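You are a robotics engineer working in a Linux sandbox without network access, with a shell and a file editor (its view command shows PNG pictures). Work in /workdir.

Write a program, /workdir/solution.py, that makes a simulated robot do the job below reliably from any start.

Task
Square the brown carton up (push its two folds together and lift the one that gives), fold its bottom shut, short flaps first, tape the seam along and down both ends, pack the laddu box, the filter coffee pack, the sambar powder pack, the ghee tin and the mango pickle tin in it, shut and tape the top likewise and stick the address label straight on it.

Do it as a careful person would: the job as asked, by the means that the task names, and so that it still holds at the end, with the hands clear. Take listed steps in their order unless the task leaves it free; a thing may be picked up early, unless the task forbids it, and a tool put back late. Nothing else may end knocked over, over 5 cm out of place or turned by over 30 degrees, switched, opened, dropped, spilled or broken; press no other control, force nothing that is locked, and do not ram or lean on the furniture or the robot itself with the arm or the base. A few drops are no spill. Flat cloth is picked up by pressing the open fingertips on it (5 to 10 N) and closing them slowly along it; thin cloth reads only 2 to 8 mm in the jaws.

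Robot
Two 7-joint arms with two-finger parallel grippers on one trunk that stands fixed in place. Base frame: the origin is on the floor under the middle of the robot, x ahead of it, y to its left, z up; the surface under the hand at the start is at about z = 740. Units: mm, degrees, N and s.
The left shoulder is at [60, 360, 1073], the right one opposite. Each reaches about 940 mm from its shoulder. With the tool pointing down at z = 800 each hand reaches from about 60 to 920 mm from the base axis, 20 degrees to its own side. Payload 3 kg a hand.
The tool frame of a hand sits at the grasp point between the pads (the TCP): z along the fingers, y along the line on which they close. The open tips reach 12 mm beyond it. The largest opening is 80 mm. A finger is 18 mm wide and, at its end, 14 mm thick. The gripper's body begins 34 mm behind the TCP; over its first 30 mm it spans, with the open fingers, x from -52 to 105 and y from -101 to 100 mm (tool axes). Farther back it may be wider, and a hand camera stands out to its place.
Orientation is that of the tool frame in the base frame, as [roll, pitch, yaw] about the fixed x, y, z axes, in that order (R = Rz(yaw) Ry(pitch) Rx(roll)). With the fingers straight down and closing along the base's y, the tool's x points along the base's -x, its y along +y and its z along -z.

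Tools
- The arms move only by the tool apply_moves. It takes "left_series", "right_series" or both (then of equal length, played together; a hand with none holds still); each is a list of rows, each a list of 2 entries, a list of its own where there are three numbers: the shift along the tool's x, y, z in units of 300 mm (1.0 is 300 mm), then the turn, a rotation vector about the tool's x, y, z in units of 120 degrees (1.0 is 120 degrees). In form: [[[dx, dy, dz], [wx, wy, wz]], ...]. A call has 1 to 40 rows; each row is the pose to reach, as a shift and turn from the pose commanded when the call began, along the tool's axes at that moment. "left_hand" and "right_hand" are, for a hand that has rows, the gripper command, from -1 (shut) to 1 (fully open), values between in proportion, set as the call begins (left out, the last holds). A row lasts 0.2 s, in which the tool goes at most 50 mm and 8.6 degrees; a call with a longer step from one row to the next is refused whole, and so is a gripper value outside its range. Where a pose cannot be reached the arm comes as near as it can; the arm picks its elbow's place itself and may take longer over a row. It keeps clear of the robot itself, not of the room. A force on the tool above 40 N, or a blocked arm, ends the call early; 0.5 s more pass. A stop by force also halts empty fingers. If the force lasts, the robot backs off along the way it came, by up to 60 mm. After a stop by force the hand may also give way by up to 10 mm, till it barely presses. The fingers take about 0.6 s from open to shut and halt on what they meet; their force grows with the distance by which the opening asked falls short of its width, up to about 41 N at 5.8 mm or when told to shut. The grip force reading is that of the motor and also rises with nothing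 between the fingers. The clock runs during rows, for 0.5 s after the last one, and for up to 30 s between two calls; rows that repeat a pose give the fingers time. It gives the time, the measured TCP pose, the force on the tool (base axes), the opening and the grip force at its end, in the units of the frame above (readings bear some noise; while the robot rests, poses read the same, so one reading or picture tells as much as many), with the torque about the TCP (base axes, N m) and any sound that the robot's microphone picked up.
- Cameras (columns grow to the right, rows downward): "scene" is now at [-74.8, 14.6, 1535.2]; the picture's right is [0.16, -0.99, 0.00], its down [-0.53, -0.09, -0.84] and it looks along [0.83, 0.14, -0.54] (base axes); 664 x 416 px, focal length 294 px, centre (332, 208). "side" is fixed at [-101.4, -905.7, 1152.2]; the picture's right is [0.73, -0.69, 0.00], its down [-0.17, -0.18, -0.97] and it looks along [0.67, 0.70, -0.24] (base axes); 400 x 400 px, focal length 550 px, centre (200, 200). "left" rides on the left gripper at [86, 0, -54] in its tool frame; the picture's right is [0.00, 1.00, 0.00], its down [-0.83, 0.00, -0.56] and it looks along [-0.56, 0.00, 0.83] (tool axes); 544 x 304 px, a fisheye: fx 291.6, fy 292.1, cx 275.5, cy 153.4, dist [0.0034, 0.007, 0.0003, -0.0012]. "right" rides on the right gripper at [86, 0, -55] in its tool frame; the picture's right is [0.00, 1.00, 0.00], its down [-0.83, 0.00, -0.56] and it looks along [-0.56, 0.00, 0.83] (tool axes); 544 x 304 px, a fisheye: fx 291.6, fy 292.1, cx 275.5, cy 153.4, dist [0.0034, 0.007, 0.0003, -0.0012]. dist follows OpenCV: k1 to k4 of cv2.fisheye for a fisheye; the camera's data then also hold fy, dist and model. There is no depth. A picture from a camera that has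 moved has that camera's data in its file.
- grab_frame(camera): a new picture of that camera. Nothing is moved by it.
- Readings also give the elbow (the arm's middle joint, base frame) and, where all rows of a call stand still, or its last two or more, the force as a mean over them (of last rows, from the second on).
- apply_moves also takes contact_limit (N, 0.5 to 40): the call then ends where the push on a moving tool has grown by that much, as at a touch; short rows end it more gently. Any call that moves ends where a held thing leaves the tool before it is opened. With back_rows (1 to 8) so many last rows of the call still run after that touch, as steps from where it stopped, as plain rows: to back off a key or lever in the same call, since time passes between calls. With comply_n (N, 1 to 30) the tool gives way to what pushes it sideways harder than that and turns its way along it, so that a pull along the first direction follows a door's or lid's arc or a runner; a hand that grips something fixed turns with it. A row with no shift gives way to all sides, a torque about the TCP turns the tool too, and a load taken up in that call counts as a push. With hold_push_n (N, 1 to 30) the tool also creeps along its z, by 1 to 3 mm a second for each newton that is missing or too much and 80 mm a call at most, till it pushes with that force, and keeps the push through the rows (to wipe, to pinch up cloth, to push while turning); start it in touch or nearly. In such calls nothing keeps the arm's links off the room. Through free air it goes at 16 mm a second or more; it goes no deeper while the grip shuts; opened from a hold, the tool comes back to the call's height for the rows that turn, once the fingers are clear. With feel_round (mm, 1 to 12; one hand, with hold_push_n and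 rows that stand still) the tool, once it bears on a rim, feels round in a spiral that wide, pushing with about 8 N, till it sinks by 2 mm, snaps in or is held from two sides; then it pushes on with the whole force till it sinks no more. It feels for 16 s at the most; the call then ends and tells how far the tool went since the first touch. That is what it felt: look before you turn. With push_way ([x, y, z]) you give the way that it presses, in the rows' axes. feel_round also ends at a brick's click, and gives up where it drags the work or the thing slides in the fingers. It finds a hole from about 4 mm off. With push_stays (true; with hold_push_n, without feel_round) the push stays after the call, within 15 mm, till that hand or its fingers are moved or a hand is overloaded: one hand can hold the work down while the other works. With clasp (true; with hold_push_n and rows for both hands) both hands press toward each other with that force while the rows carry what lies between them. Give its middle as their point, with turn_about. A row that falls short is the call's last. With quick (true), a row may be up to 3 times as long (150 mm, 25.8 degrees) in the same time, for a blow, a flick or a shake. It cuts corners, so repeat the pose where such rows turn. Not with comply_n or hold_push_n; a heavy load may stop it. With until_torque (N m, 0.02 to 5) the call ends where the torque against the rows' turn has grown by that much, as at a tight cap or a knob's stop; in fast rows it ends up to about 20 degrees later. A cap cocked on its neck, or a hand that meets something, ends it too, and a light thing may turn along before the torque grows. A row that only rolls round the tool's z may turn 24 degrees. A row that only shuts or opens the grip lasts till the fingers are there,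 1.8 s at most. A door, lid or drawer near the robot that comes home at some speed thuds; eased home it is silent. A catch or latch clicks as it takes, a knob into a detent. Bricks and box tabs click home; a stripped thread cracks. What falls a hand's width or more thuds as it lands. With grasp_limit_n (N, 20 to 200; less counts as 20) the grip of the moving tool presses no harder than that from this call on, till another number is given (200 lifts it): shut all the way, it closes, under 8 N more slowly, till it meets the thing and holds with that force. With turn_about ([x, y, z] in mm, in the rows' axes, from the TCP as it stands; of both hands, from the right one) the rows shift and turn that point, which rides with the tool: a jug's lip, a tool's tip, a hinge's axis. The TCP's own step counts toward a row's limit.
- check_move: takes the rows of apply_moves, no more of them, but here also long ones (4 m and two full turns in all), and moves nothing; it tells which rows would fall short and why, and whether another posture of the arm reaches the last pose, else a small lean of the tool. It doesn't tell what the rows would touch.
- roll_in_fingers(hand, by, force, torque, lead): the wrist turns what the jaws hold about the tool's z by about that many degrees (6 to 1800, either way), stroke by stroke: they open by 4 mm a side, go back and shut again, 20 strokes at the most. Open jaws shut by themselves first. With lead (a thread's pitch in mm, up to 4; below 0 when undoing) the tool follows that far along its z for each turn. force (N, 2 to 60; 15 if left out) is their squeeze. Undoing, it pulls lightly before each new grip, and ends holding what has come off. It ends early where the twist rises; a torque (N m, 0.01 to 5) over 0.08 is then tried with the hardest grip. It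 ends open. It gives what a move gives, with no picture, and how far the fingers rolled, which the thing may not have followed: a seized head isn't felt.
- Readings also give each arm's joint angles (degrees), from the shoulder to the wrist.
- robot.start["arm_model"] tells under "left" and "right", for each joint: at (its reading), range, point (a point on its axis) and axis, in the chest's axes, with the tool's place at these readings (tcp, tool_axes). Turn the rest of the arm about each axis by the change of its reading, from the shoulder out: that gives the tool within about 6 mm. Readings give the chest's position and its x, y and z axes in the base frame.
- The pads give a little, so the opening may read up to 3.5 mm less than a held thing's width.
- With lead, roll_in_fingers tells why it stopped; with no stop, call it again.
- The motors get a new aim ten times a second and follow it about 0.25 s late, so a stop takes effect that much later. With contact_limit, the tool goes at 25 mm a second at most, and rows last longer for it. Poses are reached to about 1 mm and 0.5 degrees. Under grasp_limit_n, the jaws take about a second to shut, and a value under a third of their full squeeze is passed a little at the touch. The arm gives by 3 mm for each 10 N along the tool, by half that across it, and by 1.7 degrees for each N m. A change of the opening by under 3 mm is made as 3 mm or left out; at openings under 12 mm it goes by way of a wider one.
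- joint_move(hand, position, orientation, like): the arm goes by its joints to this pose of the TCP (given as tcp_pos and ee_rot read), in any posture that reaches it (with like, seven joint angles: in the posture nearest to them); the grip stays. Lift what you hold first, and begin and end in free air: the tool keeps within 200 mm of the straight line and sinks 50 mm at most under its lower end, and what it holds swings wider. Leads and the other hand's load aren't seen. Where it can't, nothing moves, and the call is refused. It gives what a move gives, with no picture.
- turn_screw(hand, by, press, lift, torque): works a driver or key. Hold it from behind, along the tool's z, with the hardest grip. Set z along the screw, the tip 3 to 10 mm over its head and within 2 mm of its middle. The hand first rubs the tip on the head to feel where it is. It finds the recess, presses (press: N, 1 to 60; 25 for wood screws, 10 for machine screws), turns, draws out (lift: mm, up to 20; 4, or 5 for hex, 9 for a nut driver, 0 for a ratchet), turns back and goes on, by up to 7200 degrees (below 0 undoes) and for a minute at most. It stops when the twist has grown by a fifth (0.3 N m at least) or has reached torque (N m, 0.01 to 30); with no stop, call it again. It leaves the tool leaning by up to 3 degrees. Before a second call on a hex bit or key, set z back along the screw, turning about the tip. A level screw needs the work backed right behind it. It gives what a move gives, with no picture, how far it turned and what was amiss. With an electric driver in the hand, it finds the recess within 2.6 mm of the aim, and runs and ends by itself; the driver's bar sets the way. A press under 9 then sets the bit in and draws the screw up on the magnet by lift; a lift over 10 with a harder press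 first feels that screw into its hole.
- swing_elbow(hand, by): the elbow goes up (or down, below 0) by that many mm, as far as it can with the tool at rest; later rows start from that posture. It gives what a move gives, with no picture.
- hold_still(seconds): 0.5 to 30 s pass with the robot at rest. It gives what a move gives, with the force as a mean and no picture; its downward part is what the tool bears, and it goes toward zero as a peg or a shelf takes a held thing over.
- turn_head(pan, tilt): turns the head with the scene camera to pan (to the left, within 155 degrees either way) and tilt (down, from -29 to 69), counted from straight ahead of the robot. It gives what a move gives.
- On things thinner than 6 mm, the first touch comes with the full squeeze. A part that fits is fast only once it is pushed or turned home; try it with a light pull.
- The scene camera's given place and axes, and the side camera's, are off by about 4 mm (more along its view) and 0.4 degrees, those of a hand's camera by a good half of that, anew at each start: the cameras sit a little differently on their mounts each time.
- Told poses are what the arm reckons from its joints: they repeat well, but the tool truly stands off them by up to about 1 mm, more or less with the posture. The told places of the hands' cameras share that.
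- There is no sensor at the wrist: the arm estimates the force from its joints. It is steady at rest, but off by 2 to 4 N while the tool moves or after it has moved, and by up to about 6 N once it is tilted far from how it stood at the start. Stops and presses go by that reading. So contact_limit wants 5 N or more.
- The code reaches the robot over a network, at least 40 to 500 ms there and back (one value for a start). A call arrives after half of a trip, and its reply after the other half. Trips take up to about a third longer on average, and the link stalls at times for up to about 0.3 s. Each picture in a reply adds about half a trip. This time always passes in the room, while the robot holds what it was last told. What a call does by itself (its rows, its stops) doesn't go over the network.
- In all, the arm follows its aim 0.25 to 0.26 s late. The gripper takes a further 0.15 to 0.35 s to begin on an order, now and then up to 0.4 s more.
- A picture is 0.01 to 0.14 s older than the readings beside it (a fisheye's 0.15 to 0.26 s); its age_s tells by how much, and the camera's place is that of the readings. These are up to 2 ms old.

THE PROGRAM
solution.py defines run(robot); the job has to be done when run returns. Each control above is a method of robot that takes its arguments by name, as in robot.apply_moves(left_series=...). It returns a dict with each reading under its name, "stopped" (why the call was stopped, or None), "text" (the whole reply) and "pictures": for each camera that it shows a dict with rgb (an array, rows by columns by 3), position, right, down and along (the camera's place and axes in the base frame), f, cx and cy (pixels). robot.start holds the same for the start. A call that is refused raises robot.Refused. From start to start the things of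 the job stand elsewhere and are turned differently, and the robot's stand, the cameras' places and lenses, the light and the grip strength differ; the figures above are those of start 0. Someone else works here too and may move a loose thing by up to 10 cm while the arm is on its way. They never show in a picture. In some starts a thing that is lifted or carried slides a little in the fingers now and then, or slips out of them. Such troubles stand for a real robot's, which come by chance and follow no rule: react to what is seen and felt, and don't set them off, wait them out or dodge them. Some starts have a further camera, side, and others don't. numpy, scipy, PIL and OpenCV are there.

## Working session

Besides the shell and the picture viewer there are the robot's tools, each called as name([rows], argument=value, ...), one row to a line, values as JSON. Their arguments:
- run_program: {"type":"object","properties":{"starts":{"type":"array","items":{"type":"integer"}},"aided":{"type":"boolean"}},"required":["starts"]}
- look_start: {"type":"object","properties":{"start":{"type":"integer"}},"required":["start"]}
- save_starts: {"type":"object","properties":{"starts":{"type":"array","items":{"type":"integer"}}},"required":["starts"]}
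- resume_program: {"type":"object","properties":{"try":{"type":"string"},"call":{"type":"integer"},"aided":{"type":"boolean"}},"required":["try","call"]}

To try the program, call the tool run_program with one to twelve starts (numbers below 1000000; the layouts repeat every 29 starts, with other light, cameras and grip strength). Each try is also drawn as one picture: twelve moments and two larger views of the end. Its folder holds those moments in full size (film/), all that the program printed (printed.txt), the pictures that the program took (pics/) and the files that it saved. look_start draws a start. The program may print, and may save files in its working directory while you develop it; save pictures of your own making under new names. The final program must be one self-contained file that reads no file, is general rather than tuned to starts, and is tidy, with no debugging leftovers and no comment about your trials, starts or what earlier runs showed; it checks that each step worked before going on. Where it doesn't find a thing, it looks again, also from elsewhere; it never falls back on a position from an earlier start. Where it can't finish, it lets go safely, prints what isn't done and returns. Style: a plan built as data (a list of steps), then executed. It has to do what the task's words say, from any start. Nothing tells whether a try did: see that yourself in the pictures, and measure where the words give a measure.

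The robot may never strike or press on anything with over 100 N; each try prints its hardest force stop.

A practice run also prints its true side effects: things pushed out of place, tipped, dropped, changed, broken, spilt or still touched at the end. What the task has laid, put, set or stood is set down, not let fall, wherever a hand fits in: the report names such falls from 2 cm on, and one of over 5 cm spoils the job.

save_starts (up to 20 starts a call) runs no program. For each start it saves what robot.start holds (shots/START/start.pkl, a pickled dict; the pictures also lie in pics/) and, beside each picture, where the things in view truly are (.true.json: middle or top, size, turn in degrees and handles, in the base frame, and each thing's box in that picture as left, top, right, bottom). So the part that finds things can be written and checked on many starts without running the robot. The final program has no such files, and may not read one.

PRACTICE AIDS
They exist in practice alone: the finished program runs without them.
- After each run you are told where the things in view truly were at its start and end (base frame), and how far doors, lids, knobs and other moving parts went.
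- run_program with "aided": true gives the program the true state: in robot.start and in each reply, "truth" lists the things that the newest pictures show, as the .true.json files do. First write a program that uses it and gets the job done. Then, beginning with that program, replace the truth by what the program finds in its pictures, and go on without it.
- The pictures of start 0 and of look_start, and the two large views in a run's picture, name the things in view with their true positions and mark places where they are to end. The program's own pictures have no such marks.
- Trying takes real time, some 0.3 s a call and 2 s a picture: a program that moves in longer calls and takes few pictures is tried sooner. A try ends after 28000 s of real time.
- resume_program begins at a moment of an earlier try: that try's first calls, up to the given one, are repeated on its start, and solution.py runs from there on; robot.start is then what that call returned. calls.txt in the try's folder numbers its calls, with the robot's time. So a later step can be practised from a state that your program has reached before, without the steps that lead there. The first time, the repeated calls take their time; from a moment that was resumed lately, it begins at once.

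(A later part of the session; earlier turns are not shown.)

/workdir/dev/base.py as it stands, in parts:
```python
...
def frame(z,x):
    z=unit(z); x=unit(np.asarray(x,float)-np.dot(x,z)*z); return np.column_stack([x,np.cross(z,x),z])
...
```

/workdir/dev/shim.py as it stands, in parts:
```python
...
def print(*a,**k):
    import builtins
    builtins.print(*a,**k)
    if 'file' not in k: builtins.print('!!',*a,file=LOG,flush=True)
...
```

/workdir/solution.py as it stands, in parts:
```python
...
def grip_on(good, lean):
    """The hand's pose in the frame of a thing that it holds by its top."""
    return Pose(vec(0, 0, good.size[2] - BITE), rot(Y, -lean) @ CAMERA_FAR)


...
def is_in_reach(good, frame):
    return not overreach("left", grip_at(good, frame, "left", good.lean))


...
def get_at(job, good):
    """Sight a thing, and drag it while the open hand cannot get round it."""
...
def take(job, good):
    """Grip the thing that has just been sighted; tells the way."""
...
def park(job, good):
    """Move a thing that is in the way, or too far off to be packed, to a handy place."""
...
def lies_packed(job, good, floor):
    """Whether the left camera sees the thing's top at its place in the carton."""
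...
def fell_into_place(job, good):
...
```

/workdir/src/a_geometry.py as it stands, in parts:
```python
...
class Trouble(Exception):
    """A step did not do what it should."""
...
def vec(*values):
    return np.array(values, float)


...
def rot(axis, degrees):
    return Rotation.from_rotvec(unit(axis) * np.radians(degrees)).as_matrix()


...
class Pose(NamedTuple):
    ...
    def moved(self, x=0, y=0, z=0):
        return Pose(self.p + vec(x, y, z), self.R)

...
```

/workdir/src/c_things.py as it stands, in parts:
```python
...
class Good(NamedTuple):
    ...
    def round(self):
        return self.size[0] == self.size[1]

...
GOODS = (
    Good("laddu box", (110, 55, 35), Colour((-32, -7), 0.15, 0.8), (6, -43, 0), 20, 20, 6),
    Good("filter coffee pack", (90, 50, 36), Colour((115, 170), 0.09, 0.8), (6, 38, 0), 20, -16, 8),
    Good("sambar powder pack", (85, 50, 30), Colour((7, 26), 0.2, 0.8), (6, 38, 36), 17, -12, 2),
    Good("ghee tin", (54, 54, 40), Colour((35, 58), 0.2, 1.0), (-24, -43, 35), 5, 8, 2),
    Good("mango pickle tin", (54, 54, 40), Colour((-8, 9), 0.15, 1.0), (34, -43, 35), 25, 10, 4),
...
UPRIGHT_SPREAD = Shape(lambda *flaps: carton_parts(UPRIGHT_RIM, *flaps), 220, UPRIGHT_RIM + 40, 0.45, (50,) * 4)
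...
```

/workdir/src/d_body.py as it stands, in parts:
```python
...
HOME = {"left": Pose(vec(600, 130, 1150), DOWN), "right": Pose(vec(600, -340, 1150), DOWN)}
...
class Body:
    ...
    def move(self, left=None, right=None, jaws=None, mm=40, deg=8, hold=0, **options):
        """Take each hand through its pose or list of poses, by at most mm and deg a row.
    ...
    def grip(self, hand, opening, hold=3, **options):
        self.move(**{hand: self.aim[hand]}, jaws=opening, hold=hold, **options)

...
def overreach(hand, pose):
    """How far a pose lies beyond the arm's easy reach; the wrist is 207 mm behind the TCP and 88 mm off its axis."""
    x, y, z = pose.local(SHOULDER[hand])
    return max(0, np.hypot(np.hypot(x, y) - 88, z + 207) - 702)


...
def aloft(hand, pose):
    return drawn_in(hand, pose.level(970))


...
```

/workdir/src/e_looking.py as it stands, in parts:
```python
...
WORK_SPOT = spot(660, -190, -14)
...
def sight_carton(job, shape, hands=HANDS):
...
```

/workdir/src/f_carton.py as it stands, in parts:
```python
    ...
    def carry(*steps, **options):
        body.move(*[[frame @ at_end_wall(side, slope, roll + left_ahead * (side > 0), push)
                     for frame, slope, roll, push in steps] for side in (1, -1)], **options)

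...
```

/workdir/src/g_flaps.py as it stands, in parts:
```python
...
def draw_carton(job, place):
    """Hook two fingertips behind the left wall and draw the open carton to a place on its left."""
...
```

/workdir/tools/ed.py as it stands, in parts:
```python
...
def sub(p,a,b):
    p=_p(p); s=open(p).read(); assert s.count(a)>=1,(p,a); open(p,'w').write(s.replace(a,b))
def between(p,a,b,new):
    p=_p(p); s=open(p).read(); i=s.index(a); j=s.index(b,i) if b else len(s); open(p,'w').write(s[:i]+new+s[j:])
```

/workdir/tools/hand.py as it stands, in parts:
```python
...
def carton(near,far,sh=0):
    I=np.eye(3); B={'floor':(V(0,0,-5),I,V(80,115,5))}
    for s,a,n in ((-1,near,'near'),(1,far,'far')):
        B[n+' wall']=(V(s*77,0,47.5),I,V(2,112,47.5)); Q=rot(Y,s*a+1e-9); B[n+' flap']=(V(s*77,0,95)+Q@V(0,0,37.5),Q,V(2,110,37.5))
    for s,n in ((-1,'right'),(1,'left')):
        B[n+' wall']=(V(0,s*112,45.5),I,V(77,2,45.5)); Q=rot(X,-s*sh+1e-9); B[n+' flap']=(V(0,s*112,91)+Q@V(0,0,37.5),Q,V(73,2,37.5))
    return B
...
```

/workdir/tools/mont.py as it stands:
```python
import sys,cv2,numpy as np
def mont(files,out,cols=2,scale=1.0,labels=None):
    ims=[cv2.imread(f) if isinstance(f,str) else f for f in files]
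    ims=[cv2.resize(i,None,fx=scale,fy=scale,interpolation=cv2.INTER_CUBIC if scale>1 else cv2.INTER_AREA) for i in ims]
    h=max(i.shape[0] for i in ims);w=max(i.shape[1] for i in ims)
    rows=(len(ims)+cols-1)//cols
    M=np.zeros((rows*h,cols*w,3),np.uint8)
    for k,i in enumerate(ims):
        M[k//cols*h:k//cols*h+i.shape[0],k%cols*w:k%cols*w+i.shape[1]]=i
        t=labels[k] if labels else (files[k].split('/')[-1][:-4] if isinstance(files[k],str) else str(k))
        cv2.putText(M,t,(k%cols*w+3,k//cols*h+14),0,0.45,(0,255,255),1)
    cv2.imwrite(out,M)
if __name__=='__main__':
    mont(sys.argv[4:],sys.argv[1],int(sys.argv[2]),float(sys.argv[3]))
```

```bash
cd /workdir; cat src/i_goods.py src/j_label.py src/z_plan.py
```

```text
# --------------------------------------------------------------------- goods

OVER_PARKING = Pose(vec(650, 230, 1080), rot(Y, -20) @ CAMERA_FAR)
BITE = 3
LANES = ((FLAT_SPOT, 48, 225), (FLAT_SPOT, 140, 200), (WORK_SPOT, 70, 245))  # frame, half width, extent to the left


class Way(NamedTuple):
    """A way to take a thing: the hand, its lean, and its pose in the base frame."""
    hand: str
    lean: float
    pose: Pose


def grip_on(good, lean):
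    """The hand's pose in the frame of a thing that it holds by its top."""
    return Pose(vec(0, 0, good.size[2] - BITE), rot(Y, -lean) @ CAMERA_FAR)


def grip_at(good, frame, hand, lean):
    """The hand's pose on a thing, turned as far as its shape or the wrist's range asks."""
    heading = reach_of(hand, frame)[1]
    turn = 5 if good.round else max(-16, wrap(frame.yaw - heading - 55, 180) + 55)
    return spot(*frame.p[:2], heading + turn) @ grip_on(good, lean)


def way_to_take(good, frame):
    """The first way that reaches the thing: with the left hand and the lean for packing it, if that will do."""
    ways = [Way(hand, lean, grip_at(good, frame, hand, lean)) for hand in HANDS for lean in range(good.lean, 46, 5)]
    return min(ways, key=lambda way: overreach(way.hand, way.pose))


def is_in_reach(good, frame):
    return not overreach("left", grip_at(good, frame, "left", good.lean))


def is_handy(good, frame):
    """Whether the thing stands clear of the work, where the left hand can take it to pack it."""
    outline = frame.at(good.shape.parts()[0][1])
    in_the_way = any(abs(x) < half_width and y < extent
                     for lane, half_width, extent in LANES for x, y, _ in lane.local(outline))
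    return not in_the_way and WORK_SPOT.local(frame.p)[1] > 270 and is_in_reach(good, frame)


def way_out(job, pose):
    """The shift to the left that takes a hand's pose clear of the carton's spread flaps."""
    floor = job.places["carton"]
    for distance in range(0, 250, 10):
        x, y, _ = np.abs(floor.local(pose.at(HAND_OUTLINE)) + distance * Y).T
        if job.shapes["carton"] is not UPRIGHT_SPREAD or not np.any((x < 85) & (y < 165) | (x < 132) & (y < 118)):
            break
    return distance * floor.R[:, 1]


def sight_good(job, good):
    """Look at a thing from close above with the hand that can take it."""
    body = job.body
    hand = way_to_take(good, job.places[good.name]).hand
    if hand == "right":
        body.move(left=Pose(ASIDE.p, body.aim["left"].R))
    turn_camera_far(body, hand)

    def hover(frame):
        pose = grip_at(good, frame, hand, way_to_take(good, frame).lean)
        return pose.moved(*way_out(job, pose)).moved(z=120)

    body.move(**{hand: aloft(hand, hover(job.places[good.name]))}, jaws=80)
    return sight(job, good.name, good.shape, lambda frame: {hand: hover(frame)}).frame


def drag_from_carton(job, top, shift):
    """Reach under the flap with the hand's narrow side, and drag a thing out; the overshoot clears its neighbours."""
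    body, away = job.body, unit(shift)
    turn = leaning_out("left", Pose(top, job.places["carton"].R @ rot(X, -15) @ rot(Z, -90) @ DOWN)).R
    pressing = touching(turn, 0, top + 8 * away, Z)
    outside = pressing.moved(*shift).moved(z=20)
    body.move(left=[aloft("left", outside), outside], jaws=14)
    body.move(left=pressing.moved(z=20), mm=12)
    body.drag("left", pressing, shift + 45 * away, shift + 12 * away)


def get_at(job, good):
    """Sight a thing, and drag it while the open hand cannot get round it."""
    body = job.body
    for _ in range(4):
        frame = sight_good(job, good)
        hand, _, pose = way_to_take(good, frame)
        top, shift = frame.at(good.size[2] * Z), way_out(job, pose)
        if shift.any():
            drag_from_carton(job, top, shift)
            job.places[good.name] = frame.moved(*shift)
        elif overreach(hand, pose) > 10:
            drag_nearer(body, hand, top, overreach(hand, pose) + 25)
        elif good.name in job.missed:
            job.missed.remove(good.name)
            pressing = touching(pose.R, 0, top, Z)
            shifts = [distance * pose.R[:, 1] for distance in (28, -28, 0)]
            body.move(**{hand: pressing.moved(z=20)}, jaws=14)
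            body.drag(hand, pressing, *[shift + way_out(job, pose.moved(*shift)) for shift in shifts])
        else:
            return
    raise Trouble(f"the hand cannot get at the {good.name}")


def take(job, good):
    """Grip the thing that has just been sighted; tells the way."""
    body, frame = job.body, job.places[good.name]
    hand, _, pose = way = way_to_take(good, frame)
    job.missed.add(good.name)
    body.move(**{hand: [pose.moved(z=60), pose.moved(z=25)]}, jaws=good.size[1] + 22)
    if body.move(**{hand: pose}, mm=10, contact_limit=8):
        raise Trouble(f"the fingers do not get round the {good.name}")
    body.grip(hand, 0, hold=6, grasp_limit_n=20)
    if not -5 < body.width(hand) - good.size[1] < 2:
        raise Trouble(f"the {good.name} is not square in the jaws")
    gripped = fit([body.picture(hand)], good.shape, frame, 60, 0.5)
    note('gripped', frame.local(gripped.frame.p), round(gripped.match, 2), round(gripped.seen, 2))
    if gripped.match < 0.5 or np.linalg.norm(gripped.frame.p - frame.p) > 11:
        raise Trouble(f"the {good.name} is not gripped by its middle")
    job.missed.remove(good.name)
    job.dropped.pop(good.name, None)
    job.holding[hand] = Held(good.name, body.width(hand), pose)
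    return way


def set_down(job, hand, pose):
    """Lower the held thing to a pose, or until it touches, let go and rise."""
    body = job.body
    body.move(**{hand: [aloft(hand, pose), drawn_in(hand, pose.moved(z=130)), pose.moved(z=50)]}, mm=25)
    body.move(**{hand: pose}, mm=6, contact_limit=6)
    body.grip(hand, job.holding.pop(hand).width + 11)
    body.move(**{hand: [pose.moved(z=60), drawn_in(hand, pose.moved(z=130)), aloft(hand, pose)]}, mm=20)


def carry(job, hand, pose):
    origin = job.holding[hand].origin
    job.body.move(**{hand: [origin.moved(z=60), aloft(hand, origin)]}, mm=25)
    set_down(job, hand, pose)


def free_place(job, good):
    """The nearest bare patch of table on which the thing would be handy."""
    body, frame = job.body, job.places[good.name]
    hand, lean, _ = way_to_take(good, frame)
    turn_camera_far(body, "left")
    body.move(left=[body.aim["left"].level(1000), OVER_PARKING], jaws=80)
    view = Overhead(body.picture("left"), vec(680, 230, TABLE), 280, 4.0)
    _, saturation, value = cv2.split(cv2.medianBlur(view.hsv, 3))
    bare = (view.seen & (saturation < 0.2) & (value > 0.45) & (value < 1.5)).astype(np.uint8)
    bare |= cv2.dilate(view.outline([frame.at(good.shape.parts()[0][1])]), np.ones((7, 7))) & view.seen
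    for finger_room in (64, 52):
        footprint = np.ones((round((good.size[1] + finger_room) / view.step), round((good.size[0] + 28) / view.step)))
        points = view.points[cv2.erode(bare, footprint, borderValue=0) > 0]
        for point in sorted(points, key=lambda point: np.linalg.norm(point - frame.p)):
            place = spot(*point[:2], -12)
            if (540 < reach_of("left", place)[0] < 785 and is_handy(good, place.moved(y=-12))
                    and not overreach(hand, grip_at(good, place, hand, lean))):
                return place
    raise Trouble(f"there is no free place for the {good.name}")


def park(job, good):
    """Move a thing that is in the way, or too far off to be packed, to a handy place."""
    place = free_place(job, good)
    get_at(job, good)
    hand, lean, _ = take(job, good)
    carry(job, hand, grip_at(good, place, hand, lean))
    job.places[good.name] = place
    if hand == "right":
        job.body.go_home("right")
    get_at(job, good)


def clear_work_area(job):
    awkward = [good for good in GOODS if not is_handy(good, job.places[good.name])]
    for good in sorted(awkward, key=lambda good: way_to_take(good, job.places[good.name]).hand == "left"):
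        park(job, good)
    if awkward:
        job.body.move(left=job.body.aim["left"].level(1000))
        job.body.go_home()


def lies_packed(job, good, floor):
    """Whether the left camera sees the thing's top at its place in the carton."""
    length, width, height = good.size
    top = block(np.linspace(-0.3, 0.3, 9) * length, np.linspace(-0.3, 0.3, 9) * width, (height,)) + good.place
    colours, seen = job.body.picture("left").sample(floor.at(top)[None])
    share = good.colour._replace(saturation=0.3, white=0).share(cv2.cvtColor(colours, cv2.COLOR_RGB2HSV))
    return seen.any() and share[seen].mean() > 0.35


def fell_into_place(job, good):
    body = job.body
    floor = sight_carton(job, UPRIGHT_SPREAD).frame.moved(z=9)
    body.move(right=HOME["right"].moved(y=-80))
    turn_camera_far(body, "left")
    body.move(left=aloft("left", floor @ Pose(vec(*good.place), np.eye(3)) @ grip_on(good, good.lean)), jaws=80)
    return lies_packed(job, good, floor)


def is_pushed_off(job):
    return WORK_SPOT.p[1] - job.places["carton"].p[1] > 20


def pack(job, good):
    body = job.body
    if job.dropped.pop(good.name, None) and fell_into_place(job, good):
        return
    if is_pushed_off(job):
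        draw_carton(job, WORK_SPOT.moved(y=5))
    get_at(job, good)
    if not is_in_reach(good, job.places[good.name]):
        park(job, good)
    hand, lean, _ = take(job, good)
    floor = sight_carton(job, UPRIGHT_SPREAD, ["right"]).frame.moved(z=9)
    body.move(right=HOME["right"].moved(y=-80))
    if is_pushed_off(job):
        raise Trouble("the carton has been pushed out of reach")
    low_edge = vec(0, np.sign(good.slant) * good.size[1] / 2, 0)
    turn = rot(X, -good.slant)
    slanted = Pose(vec(*good.place) + good.lift * Z + low_edge - turn @ low_edge, turn)
    carry(job, hand, floor @ slanted @ grip_on(good, lean))
    body.grip(hand, 80)
    if not lies_packed(job, good, floor):
        raise Trouble(f"the {good.name} is not at its place in the carton")

# --------------------------------------------------------------------- label

LABEL_HAND = axes(rot(Y, 55) @ X, Y)
LABEL_ASIDE = -32


def under_label(along, height, opening):
    """In the label's frame: the lower fingertip along mm past its near edge and height above it."""
    tip = vec(along - 57, 0, FEEDER_HEIGHT + height)
    return Pose(tip - LABEL_HAND @ vec(0, -opening / 2, 12), LABEL_HAND)


def clear_lane(job):
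    """Push the carton to the left until the hand has room behind the label."""
    frame = sight_carton(job, UPRIGHT_SHUT).frame
    label = job.places["address label"]
    corners = label.local(frame.at(block((-79, 79), (-114,), (0,))))
    distance = (75 - corners[:, 1].min()) / cos(frame.yaw - label.yaw)
    if distance > 0:
        shove(job, distance)


def peel_label(job):
    """Slip a finger under the label's free end, pinch it and lift the label off its feeder."""
    body = job.body
    body.move(left=ASIDE)
    label = sight(job, "address label", LABEL,
                  lambda frame: {"right": viewing(frame.at(vec(0, 0, FEEDER_HEIGHT)), 230, 0, 42)}).frame
    body.move(right=label @ under_label(-15, 110, 40), jaws=40)
    body.move(right=label @ under_label(-15, -20, 40), mm=15)
    body.move(right=[label @ under_label(12, -20, 40), label @ under_label(14, 2, 40)], mm=4)
    body.move(right=label @ under_label(18, 8, 16), jaws=16, mm=3)
    held = under_label(20, 12, 0)
    body.move(right=label @ held, jaws=0, mm=2, hold=3)
    body.move(right=[label @ held.moved(*shift) for shift in ((0, 0, 25), (-20, 0, 60), (-40, 0, 120))], mm=5)
    body.move(right=label @ held.moved(-40, 0, 200), mm=20)
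    if fit([body.picture("right")], LABEL, label).match > LABEL.least_match:
        raise Trouble("the label has stayed on its feeder")


def sight_stuck_label(job):
    """The frames of the carton and of the label on its top."""
    found = sight_carton(job, UPRIGHT_SHUT)
    label = fit(found.pictures, STUCK_LABEL, found.frame @ spot(LABEL_ASIDE, 0, 90, 0))
    note('label', found.frame.local(label.frame.p), wrap(label.frame.yaw - found.frame.yaw, 180), label.match)
    if label.match < STUCK_LABEL.least_match:
        raise Trouble("the label is not on the carton")
    return found.frame, label.frame


def stick_label(job):
    """Lay the label lengthwise on the near half of the top; the left hand pins it while the right one lets go."""
    body = job.body
    clear_lane(job)
    top = sight_carton(job, UPRIGHT_SHUT).frame.moved(z=STUCK_LABEL.height)
    peel_label(job)

    def laying(y, height):
        return top @ Pose(vec(LABEL_ASIDE, y, height), rot(Z, 90) @ LABEL_HAND)

    def pinning(y, height):
        return top @ holding_down(LABEL_ASIDE, y, height, 55)

    body.move(right=laying(11, 140), mm=20)
    body.move(right=[laying(*step) for step in ((11, 94), (-2, 83), (-17, 70), (-33, 48), (-41, 32))], mm=4)
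    body.move(left=[pinning(150, 150), pinning(54, 35)], jaws=30)
    body.move(left=[pinning(42, 8), pinning(42, -9)], mm=4)
    body.grip("right", 10)
    body.move(right=laying(-70, 30), mm=3)
    body.move(right=[laying(-130, 70), laying(-130, 150)], mm=15)
    body.move(left=[pinning(42, 30), pinning(100, 170)], mm=20)
    body.go_home()
    sight_stuck_label(job)


def press_label(job):
    """Dab the label down all over, and see that it lies straight."""
    body = job.body
    _, label = sight_stuck_label(job)
    turn = rot(Z, wrap(label.yaw - 90, 180) + 90) @ DOWN
    dabs = [Pose(label.at(vec(x, 0, STUCK_LABEL.height + 12)), turn) for x in (0, 24, 46, -24, -46)]
    body.move(left=ASIDE, right=dabs[0].moved(z=60), jaws={"right": 34})
    body.move(right=[dab.moved(z=z) for dab in dabs for z in (12, 2, -4, -4, 12)], mm=5)
    body.move(right=dabs[-1].moved(z=200))
    body.go_home()
    carton, label = sight_stuck_label(job)
    body.move(**HOME, jaws=80)
    if abs(wrap(label.yaw - carton.yaw, 90)) > 6:
        raise Trouble("the label is not straight")

# ---------------------------------------------------------------------- plan


class Step(NamedTuple):
    name: str
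    action: object
    arguments: tuple = ()
    tries: int = 2


PLAN = [
    Step("find the things", survey),
    Step("clear the work area", clear_work_area, tries=6),
    Step("square the carton up", square_up, tries=3),
    Step("stand the carton bottom up", stand_bottom_up),
    Step("fold the bottom shut", fold_shut, (UPTURNED_OPEN, UPTURNED_RIM, fold_upright_short_flaps)),
    Step("tape the bottom", tape_seam, (UPTURNED_SHUT, UPTURNED_RIM, BOTTOM_SPOT), 6),
    Step("turn the carton upright", turn_upright),
    Step("spread the top flaps", spread_flaps),
    *[Step(f"pack the {good.name}", pack, (good,), 6) for good in GOODS],
    Step("draw the carton to the left", ready_top),
    Step("fold the top shut", fold_shut, (UPRIGHT_SPREAD, UPRIGHT_RIM, fold_spread_short_flaps)),
    Step("tape the top", tape_seam, (UPRIGHT_SHUT, UPRIGHT_RIM, TOP_SPOT), 6),
    Step("stick the label on", stick_label, tries=3),
    Step("press the label down", press_label),
]


def let_go(job):
    """Back both hands out, put back what they still hold, and bring them to rest."""
    body = job.body
    for hand, held in list(job.holding.items()):
        body.grip(hand, 0, hold=5)
        if abs(body.width(hand) - held.width) > 6:
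            job.dropped[held.name] = job.holding.pop(hand).origin
    for hand in HANDS:
        pose = body.pose(hand)
        with suppress(Trouble):
            if hand not in job.holding:
                body.grip(hand, min(80, body.width(hand) + 14))
                if pose.R[2, 2] > -0.7 and pose.p[2] < 1050:
                    body.move(**{hand: pose.moved(*-40 * pose.R[:, 2])}, mm=15)
        with suppress(Trouble):
            rise = 90 if hand in job.holding else max(0, 1050 - body.aim[hand].p[2])
            body.move(**{hand: drawn_in(hand, body.aim[hand].moved(z=rise))}, mm=15)
    if job.holding and "left" not in job.holding:
        body.move(left=Pose(ASIDE.p, body.aim["left"].R))
    for hand, held in list(job.holding.items()):
        if held.name == "tape gun":
            return_gun(job)
        else:
            set_down(job, hand, held.origin)
    body.go_home()


def carry_out(job, step):
    """Try a step until it works, letting go after each failure and searching for what is lost."""
    troubles = Trouble, job.body.robot.Refused
    sought = {}
    for _ in range(step.tries):
        try:
            if sought:
                search_table(job, sought)
            step.action(job, *step.arguments)
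            return True
        except troubles as trouble:
            print(f"Trouble in '{step.name}': {trouble}")
            sought = getattr(trouble, "sought", {})
        for _ in range(3):
            try:
                let_go(job)
                break
            except troubles as trouble:
                print(f"Trouble in letting go: {trouble}")
        else:
            break
    return False


def run(robot):
    job = Job(robot)
    for index, step in enumerate(PLAN):
        if not carry_out(job, step):
            print("Not done: " + "; ".join(left.name for left in PLAN[index:]))
            return
    print("The carton is packed, taped and labelled.")
```

```bash
cd /workdir; cat dev/shim.py dev/runner.py; cat mk.sh res.sh; cat tools/sum.py; ls dev tools; ls -d */ | tail -20
```

```text
# ---- development shim
import pickle,json,time,os,traceback,sys
np.set_printoptions(precision=1,suppress=True,linewidth=200)
LOG=open('log.txt','w'); TR={}; CNT=[0]
def log(*a): print(*a,file=LOG,flush=True)
def ii(a): return '['+','.join(str(int(round(x))) for x in a)+']'
def angs():
    c=TR.get('brown carton')
    s=f"C{ii(c['centre'])}{c['yaw']+90:.0f}"+(f"t{c['tilt']}" if c['tilt'] not in(0,90) else '')+' ' if c else ''
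    return s+' '.join(''.join(w[0] for w in n.split()[2:])+f"={t['now']:.0f}" for n,t in sorted(FRESH.items()) if 'now' in t and abs(t['now'])>2 and abs(t['now']-90)>1.5 and 'back wall' not in n and 'right wall' not in n)
FRESH={}; LAST={}; CFG=json.load(open("/workdir/dev/cfg.json"))
def moves():
    s=''
    for n,t in FRESH.items():
        if 'carton' in n: continue
        p=np.array(t['centre']); o=LAST.get(n)
        if o is None or np.linalg.norm(p-o[0])>3 or t['tilt']!=o[1]:
            if o is not None: s+=f" {n.split()[0][:3]}{ii(p)}{t['yaw']:.0f}"+(f"t{t['tilt']}" if t['tilt'] else '')
            LAST[n]=(p,t['tilt'])
    return s
class Proxy:
    def __init__(s,r): s._r=r; s.start=r.start; s.Refused=r.Refused
    def __getattr__(s,name):
        def call(**kw):
            try: r=getattr(s._r,name)(**kw)
            except s.Refused as e: log('REFUSED',name,e); raise
            CNT[0]+=1
            if 'truth' in r and name=='grab_frame' : FRESH.clear(); FRESH.update({t['name']:t for t in r['truth']}); TR.update(FRESH)
            elif 'truth' in r: FRESH.clear(); FRESH.update({t['name']:t for t in r['truth']}); TR.update(FRESH)
            if name=='joint_move': h=kw['hand']; log(f"#{CNT[0]} J{h[0]}",ii(r[h+'_joint angles']),r['stopped'] or '')
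            if name=='grab_frame' and 'truth' in r: json.dump(r['truth'],open(f'truth_{CNT[0]:03d}.json','w'))
            if name=='grab_frame':
                p=r['pictures'][kw['camera']]; nm=f"p{CNT[0]:03d}_{kw['camera']}"; cv2.imwrite(nm+'.png',p['rgb'][:,:,::-1])
                d={k:np.asarray(v).tolist() for k,v in p.items() if k!='rgb'}; b=JOB[0].body; d['grey']=np.asarray(b.grey.get(kw['camera'],[])).tolist(); d['w']=b.reply.get(kw['camera']+'_grip_width',80); json.dump(d,open(nm+'.json','w'))
            return r
        return call
_play=Body.play
def play(s,rows,options):
    t=time.time(); n=CNT[0]
    try: return _play(s,rows,options)
    finally:
        if CNT[0]>n:
            r=s.reply; line=f"#{CNT[0]}"
            for h in HANDS:
                F=s.force(h)
                if h not in rows[0]:
                    if np.linalg.norm(F)>8: line+=f" ({h[0]}F{ii(F)})"
                    continue
                P=s.pose(h); e,ea=P.gap(rows[-1][h])
                line+=f" {h[0].upper()}{ii(P.p)}"+(f" e{ii(P.p-rows[-1][h].p)}/{ea:.0f}" if e>3 or ea>1.5 else '')+(f" F{ii(F)}" if np.linalg.norm(F)>4 else '')+(f" w{s.width(h):.1f}"+(f" g{r[h+'_gripper_force']:.0f}" if options.get(h+'_hand')==-1 else '') if h+'_hand' in options else '')+(f" q{ii(r[h+'_joint angles'])}" if ea>4 or e>12 or CFG.get("q") else '')
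            extra=[l for l in r['text'].split('\n') if not l.startswith(('clock','left_','right_','chest','head ','head:','pictures','truth','left joints','right joints','stops so','stopped in'))]
            log(line,'|',angs()+moves(),(r['stopped'] or '')[:90],*[e[:160].replace('rip, ','r') for e in extra])
Body.play=play
_fit=fit
def fit(pictures,shape,guess,*a,**k):
    s=_fit(pictures,shape,guess,*a,**k); FITS.append(s); return s
FITS=[]; JOB=[None]
def note(*a): log('  ',*a)
def print(*a,**k):
    import builtins
    builtins.print(*a,**k)
    if 'file' not in k: builtins.print('!!',*a,file=LOG,flush=True)
def snap(cams=('scene','side')):
    for c in cams:
        try: JOB[0].body.robot.grab_frame(camera=c)
        except Exception as e: pass
def dump(o):
    if isinstance(o,Shape): return ('Shape',([k for k,v in globals().items() if v is o]+[None])[0])
    if isinstance(o,Pose): return ('Pose',o.p,o.R)
    if isinstance(o,Held): return ('Held',)+tuple(dump(x) for x in o)
    if isinstance(o,dict): return {k:dump(v) for k,v in o.items()}
    return o
def undump(o):
    if isinstance(o,tuple) and o and isinstance(o[0],str) and o[0]=='Shape': return globals().get(o[1])
    if isinstance(o,tuple) and o and isinstance(o[0],str) and o[0] in('Pose','Held'): return globals()[o[0]](*[undump(x) for x in o[1:]])
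    if isinstance(o,dict): return {k:undump(v) for k,v in o.items()}
    return o
def mark(job,name):
    log(f'=== {name} @{CNT[0]} t={job.body.reply["clock"]:.0f} real={time.time()-T0:.0f}')
    st=dict(n=CNT[0],TR=TR,job=dump({k:v for k,v in vars(job).items() if k!='body'}),body=dump({k:v for k,v in vars(job.body).items() if k not in('robot','reply')}))
    pickle.dump(st,open(f'state_{CNT[0]:03d}.pkl','wb')); open('marks.txt','a').write(f'{CNT[0]} {name}\n')
T0=time.time()
def begin(robot):
    job=Job(Proxy(robot)); JOB[0]=job; cfg=json.load(open('/workdir/dev/cfg.json')); first=None
    if robot.start['clock']>0:
        st=pickle.load(open(cfg['state'],'rb')); CNT[0]=st['n']; TR.update(st['TR']); vars(job).update(undump(st['job'])); vars(job.body).update(undump(st['body'])); first=cfg['first']; job.shapes.setdefault('carton',UPRIGHT_SPREAD if 'pack' in first else FLAT)
    return job,cfg,first
_recognise=recognise
def carton_truth(shape):
    c=FRESH.get('brown carton')
    if c is None: return None
    F=spot(*c['centre'][:2],wrap(c['yaw']+90,180))
    if shape is FLAT: return F@spot(0,-75,0,0)
    if shape is TUBE: return F
    return F@spot(77 if shape in(UPTURNED_OPEN,UPTURNED_SHUT) else -77,0,0,0)
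def recognise(pictures,shape,guess=None):
    FITS.clear(); f=_recognise(pictures,shape,guess)
    name=[k for k,v in globals().items() if v is shape] or [g.name for g in GOODS if g.colour==shape.parts()[0][0]] or ['address label']; name=name[0]
    if guess is None: return f
    if f is None: note('see',name,'NONE',[(ii(x.frame.p[:2]),round(float(x.match),2),round(x.seen,2)) for x in FITS[-2:]]); return f
    t=FRESH.get({'LABEL':'address label'}.get(name,name)); F=spot(*t['centre'][:2],t['yaw']+90*('label' in t['name'])) if t else (carton_truth(shape) if name.isupper() and name not in('TAPE_GUN','LABEL') else None)
    d=np.linalg.norm(f.frame.p-guess.p)
    note('see',name,ii(f.frame.p[:2]),f'{f.frame.yaw:.1f}',ii(f.joints) if f.joints else '',f'm{f.match:.2f} s{f.seen:.2f}',f"err{F.local(f.frame.p)[:2]} {wrap(f.frame.yaw-F.yaw,180):.1f}" if F else '',f'MOVED {d:.0f}' if d>25 else '')
    return f
def run(robot):
    job,cfg,first=begin(robot); names=[s.name for s in PLAN]
    global let_go
    _let_go=let_go
    def let_go(job): snap(); _let_go(job)
    for step in PLAN[names.index(first) if first else 0:]:
        mark(job,step.name)
        if step.name==cfg.get('stop'): snap(); return
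        try:
            if not carry_out(job,step._replace(tries=min(step.tries,cfg.get('tries',9)))): log('FAIL',step.name); snap(); return
        except Exception as e:
            log('FAIL',traceback.format_exc(limit=-4)); snap(); return
        if step.name==names[0]: note({k[:5]:ii([*v.p[:2],v.yaw]) for k,v in job.places.items()})
    mark(job,'end'); snap()
#!/bin/bash
# mk.sh [experiment] : solution.py = src + shim + runner or experiment
cd /workdir; cat src/[a-z]_*.py dev/shim.py dev/${1:-runner}.py > solution.py; python3 -m py_compile solution.py
#!/bin/bash
# res.sh run 'step words' ['stop words'] : prepare a resume; res.sh - - 'stop words' only sets the stop
cd /workdir; python3 - "$@" <<'P'
import sys,glob,json,re
exec(open('/workdir/tools/off.py').read()); exec(open('/workdir/src/z_plan.py').read()); cfg={}
if sys.argv[1]!='-':
    R=run_dir(sys.argv[1]); n,name=[l.strip().split(' ',1) for l in open(R+'/marks.txt') if sys.argv[2] in l][0]
    name=[s.name for s in PLAN if os.environ['FIRST'] in s.name][0] if 'FIRST' in os.environ else name
    cfg=dict(state=f'{R}/state_{int(n):03d}.pkl',first=name); print(R.split('/')[-1],n,name)
if len(sys.argv)>3: cfg['stop']=[s.name for s in PLAN if sys.argv[3] in s.name][0]
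json.dump(cfg,open('/workdir/dev/cfg.json','w'))
P
import sys,glob,re
for n in sys.argv[1:]:
  for R in sorted(glob.glob(f'/workdir/runs/{int(n):03d}_*')):
    L=open(R+'/log.txt').read().splitlines(); m=[l for l in L if l.startswith('===')]; T='\n'.join(L)
    print(R.split('/')[-1],m[-1],'grip',re.findall(r'w2[12]\.\d g(\d+)',T)[:1],'tube',re.findall(r'see TUBE \S+ \S+ (\S+)',T)[:1],'tape',[min(map(int,x.split())) for x in re.findall(r'tape \[(.*)\]',T)]); k=0
    for i,l in enumerate(L):
        c=lambda: ([x.split()[0] for x in L[:i] if x.startswith('#')] or ['#'])[-1]
        if l.startswith(('!!','FAIL')) or 'MOVED' in l or 'NONE' in l:
            k+=1
            if k<7: print('    ',c(),l[:150])
        elif l.startswith('   label'): print('  ',l[:60])
        elif re.search('heard:.*(thud|crack|clat|knock)',l): print('    ',l.split()[0],l[l.index('heard'):][:80])
dev:
base.py
cfg.json
e1.py
e10.py
e11.py
e12.py
e13.py
e14.py
e15.py
e16.py
e17.py
e18.py
e19.py
e2.py
e3.py
e4.py
e5.py
e6.py
e7.py
e8.py
e9.py
exp.py
f2.py
f3.py
fl.py
gun_drops.py
runner.py
shim.py
sq.py
x1.py
x2.py
x3.py
x4.py
x5.py
x6.py
x7.py
x8.py

tools:
caps.py
ed.py
gunrel.py
guns.json
hand.py
k.py
lay.py
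matches.py
mont.py
off.py
ortho.py
sum.py
__pycache__/
dev/
pics/
runs/
shots/
src/
start0/
tools/
v/
```

```bash
cd /workdir; cat tools/off.py; cat tools/ed.py; for d in runs/111_*; do echo $d $(grep -h 'see UPRIGHT_SPREAD' $d/log.txt | awk '{print $3 $4}' | head -8); done
```

```text
import sys,glob,json,pickle,time,os
sys.path.insert(0,'/workdir/tools')
from mont import mont
for f in sorted(glob.glob('/workdir/src/[a-y]_*.py')): exec(compile(open(f).read(),f,'exec'))
np.set_printoptions(precision=1,suppress=True,linewidth=200)
def ii(a): return '['+','.join(str(int(round(x))) for x in a)+']'
def raw(f):
    c=json.load(open(f+'.json')); c['rgb']=cv2.imread(f+'.png')[:,:,::-1]; return c
CAM=Pose(vec(86,0,-54.5),np.column_stack([Y,vec(-.826,0,-.5635),vec(-.5635,0,.826)]))
def load(f,w=80,grey=None):
    c=raw(f); hid=[]
    if c.get('model')=='fisheye':
        T=Pose(np.array(c['position']),np.array([c['right'],c['down'],c['along']]).T)@CAM.inverse()
        hid=[T.at(np.vstack([block((-13,13),(s*(w/2-3),s*(w/2+18)),(-9,15)),block((-15,15),(s*(w/2+3),s*(w/2+32)),(-34,))])) for s in (1,-1)]
    return Picture(c,hid,grey)
def truth(n):
    T={}
    for f in glob.glob(f'/workdir/shots/{n}/pics/*.true.json'):
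        d=json.load(open(f))
        for t in (d if isinstance(d,list) else d['things']): T[t['name']]=t
    return T
def draw(pic,shape,s,step=1.0,margin=30):
    v=Overhead(pic,s.frame.at(vec(0,0,shape.height)),shape.reach+margin,step)
    im=cv2.cvtColor(v.hsv,cv2.COLOR_HSV2BGR); im=np.clip(im*80,0,255).astype(np.uint8); im[~v.seen]//=3
    parts=shape.parts(*(s.joints or shape.joints))
    for col in {c for c,_ in parts}:
        m=v.outline([s.frame.at(p) for c,p in parts if c==col]); cv2.drawContours(im,cv2.findContours(m,cv2.RETR_LIST,1)[0],-1,(255,255,0),1)
    return im
def run_dir(n=None):
    if n is None: return sorted(glob.glob('/workdir/runs/*'))[-1]
    a,_,b=str(n).partition(':'); return sorted(glob.glob(f'/workdir/runs/{int(a):03d}_start'+(b or '*')))[-1]
def rpic(R,n):
    f=glob.glob(f'{R}/p{n:03d}_*.json')[0][:-5]; c=json.load(open(f+'.json'))
    return load(f,c['w'],np.array(c['grey'],np.float32) if c['grey'] else None)
def rtruth(R,n): return {t['name']:t for t in json.load(open(f'{R}/truth_{n:03d}.json'))}
import glob
def _p(p): return '/workdir/'+p if '/' in p else glob.glob(f'/workdir/src/{p}*')[0]
def sub(p,a,b):
    p=_p(p); s=open(p).read(); assert s.count(a)>=1,(p,a); open(p,'w').write(s.replace(a,b))
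def between(p,a,b,new):
    p=_p(p); s=open(p).read(); i=s.index(a); j=s.index(b,i) if b else len(s); open(p,'w').write(s[:i]+new+s[j:])
runs/111_start116
runs/111_start117 [662,-186]-14.3 [661,-183]-14.0 [662,-181]-13.9 [662,-181]-13.8 [662,-181]-13.7 [662,-182]-14.0 [662,-183]-14.0 [673,-131]-6.0
runs/111_start118 [669,-195]-15.7 [672,-195]-14.8 [670,-195]-15.5 [671,-195]-14.9 [671,-195]-14.8 [670,-195]-15.4 [674,-253]-12.8 [674,-252]-12.6
runs/111_start119 [665,-194]-15.0 [663,-189]-15.0 [662,-192]-15.2 [662,-191]-15.2 [663,-192]-15.3 [662,-191]-15.3 [662,-193]-15.4 [675,-134]-6.3
runs/111_start120 [660,-195]-14.1 [662,-192]-13.7 [664,-190]-13.8 [663,-191]-13.7 [663,-190]-13.8 [663,-189]-13.9 [660,-194]-14.1 [672,-136]-4.8
runs/111_start121 [659,-192]-14.7 [661,-192]-14.5 [663,-192]-14.3 [662,-192]-14.5 [662,-191]-14.5 [662,-192]-14.5 [659,-192]-14.7 [671,-137]-6.3
runs/111_start122 [664,-197]-14.0 [664,-196]-13.7 [663,-195]-13.7 [663,-196]-13.8 [663,-195]-13.7 [663,-195]-13.8 [664,-196]-14.0 [674,-138]-4.9
runs/111_start123 [662,-195]-14.9
runs/111_start124
runs/111_start125 [662,-193]-14.1 [664,-192]-13.9 [663,-192]-14.3 [663,-193]-14.0
```

```bash
cd /workdir; cat > /tmp/a.py <<'E'
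exec(open('/workdir/tools/off.py').read())
for dx,dy in ((0,0),(5,-5),(12,-5),(12,-20),(0,-20),(20,-20)):
    floor=WORK_SPOT.moved(dx,dy,9); out=[]
    for good in GOODS:
        low_edge = vec(0, np.sign(good.slant) * good.size[1] / 2, 0)
        turn = rot(X, -good.slant)
        slanted = Pose(vec(*good.place) + good.lift * Z + low_edge - turn @ low_edge, turn)
        p=floor @ slanted @ grip_on(good, good.lean)
        out.append((round(overreach('left',p)),round(overreach('left',p.moved(z=50)))))
    print(dx,dy,out)
E
python3 /tmp/a.py; grep -n -A14 'pack the ghee' runs/111_start122/log.txt | cut -c1-200
```

```text
0 0 [(0, 0), (0, 0), (0, 0), (0, 0), (0, 0)]
5 -5 [(0, 0), (0, 0), (0, 0), (2, 0), (2, 0)]
12 -5 [(0, 0), (1, 0), (0, 0), (7, 5), (7, 2)]
12 -20 [(0, 0), (12, 7), (9, 5), (17, 15), (18, 13)]
0 -20 [(0, 0), (4, 0), (0, 0), (9, 7), (9, 4)]
20 -20 [(1, 0), (18, 12), (14, 11), (23, 21), (23, 18)]
204:=== pack the ghee tin @207 t=504 real=544
205-#208 L[783,159,990] w80.0 | C[736,-211,792]-15 btf=-51 ftf=-52 ltf=-52 rtf=-53 
206-#209 L[783,159,898] | C[736,-211,792]-15 btf=-51 ftf=-52 ltf=-52 rtf=-53 
207-   see ghee tin [785,165] -6.7  m0.91 s1.00 err[-2.1  4.3] 52.3 
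208-#211 L[785,164,802] F[2,3,-2] w75.9 | C[736,-211,792]-15 btf=-51 ltf=-52 rtf=-53 
209-#212 L[785,165,777] | C[736,-211,792]-15 btf=-51 ltf=-52 rtf=-53 
210-#213 L[785,164,777] w53.4 g20 | C[736,-211,792]-15 btf=-51 ltf=-52 rtf=-53 
211-   gripped [-4.4  3.2  0. ] 0.96 0.71
212-#215 R[626,-256,1085] | C[736,-211,792]-15 btf=-51 ftf=-52 ltf=-52 rtf=-53 
213-   see UPRIGHT_SPREAD [663,-195] -13.7 [55,50,66,50] m0.85 s0.96 err[ 2.6 -3.6] 1.3 
214-#217 R[601,-421,1150] | C[736,-211,792]-15 btf=-51 ltf=-52 rtf=-53 ghe[783,164,760]-59 
215-#218 L[784,165,990] F[3,-1,-3] | C[736,-211,792]-15 btf=-51 ftf=-52 ltf=-52 rtf=-53 ghe[782,165,973]-59 
216-#219 L[631,-226,877] | C[736,-211,792]-15 btf=-51 ftf=-52 rtf=-53 ghe[628,-228,860]-63t8 
217-#220 L[631,-226,826] | C[736,-211,792]-15 btf=-51 ftf=-52 rtf=-53 ghe[628,-229,810]-63t8 
218-#221 L[631,-226,826] w64.3 | C[736,-211,792]-15 btf=-51 ftf=-52 rtf=-53 ghe[627,-231,802]-63 
```

```bash
cd /workdir; cat > /tmp/e.py <<'E'
exec(open('/workdir/tools/ed.py').read())
sub('i_goods',"elif overreach(hand, pose) > 10:","elif overreach(hand, pose) > STRETCH:")
sub('i_goods',"BITE = 3\n","BITE = 3\nSTRETCH = 14  # how far beyond its easy reach an arm still gets\n")
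between('i_goods',"def is_pushed_off","",'''def packing(good, floor, lean):
    """The hand's pose that lets the thing go at its place in the carton."""
    low_edge = vec(0, np.sign(good.slant) * good.size[1] / 2, 0)
    turn = rot(X, -good.slant)
    return floor @ Pose(vec(*good.place) + good.lift * Z + low_edge - turn @ low_edge, turn) @ grip_on(good, lean)


def is_pushed_off(job, good):
    return overreach("left", packing(good, job.places["carton"].moved(z=9), good.lean)) > STRETCH


def pack(job, good):
    body = job.body
    if job.dropped.pop(good.name, None) and fell_into_place(job, good):
        return
    if is_pushed_off(job, good):
        draw_carton(job, WORK_SPOT.moved(y=5))
    get_at(job, good)
    if not is_in_reach(good, job.places[good.name]):
        park(job, good)
    hand, lean, _ = take(job, good)
    floor = sight_carton(job, UPRIGHT_SPREAD, ["right"]).frame.moved(z=9)
    body.move(right=HOME["right"].moved(y=-80))
    if is_pushed_off(job, good):
        raise Trouble("the carton has been pushed out of reach")
    carry(job, hand, packing(good, floor, lean))
    body.grip(hand, 80)
    if not lies_packed(job, good, floor):
        raise Trouble(f"the {good.name} is not at its place in the carton")
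''')
sub('i_goods',"aloft(\"left\", floor @ Pose(vec(*good.place), np.eye(3)) @ grip_on(good, good.lean))","aloft(\"left\", packing(good._replace(slant=0), floor, good.lean))")
E
python3 /tmp/e.py; ./res.sh -; ./mk.sh; cat dev/cfg.json
```

```text
{}
```

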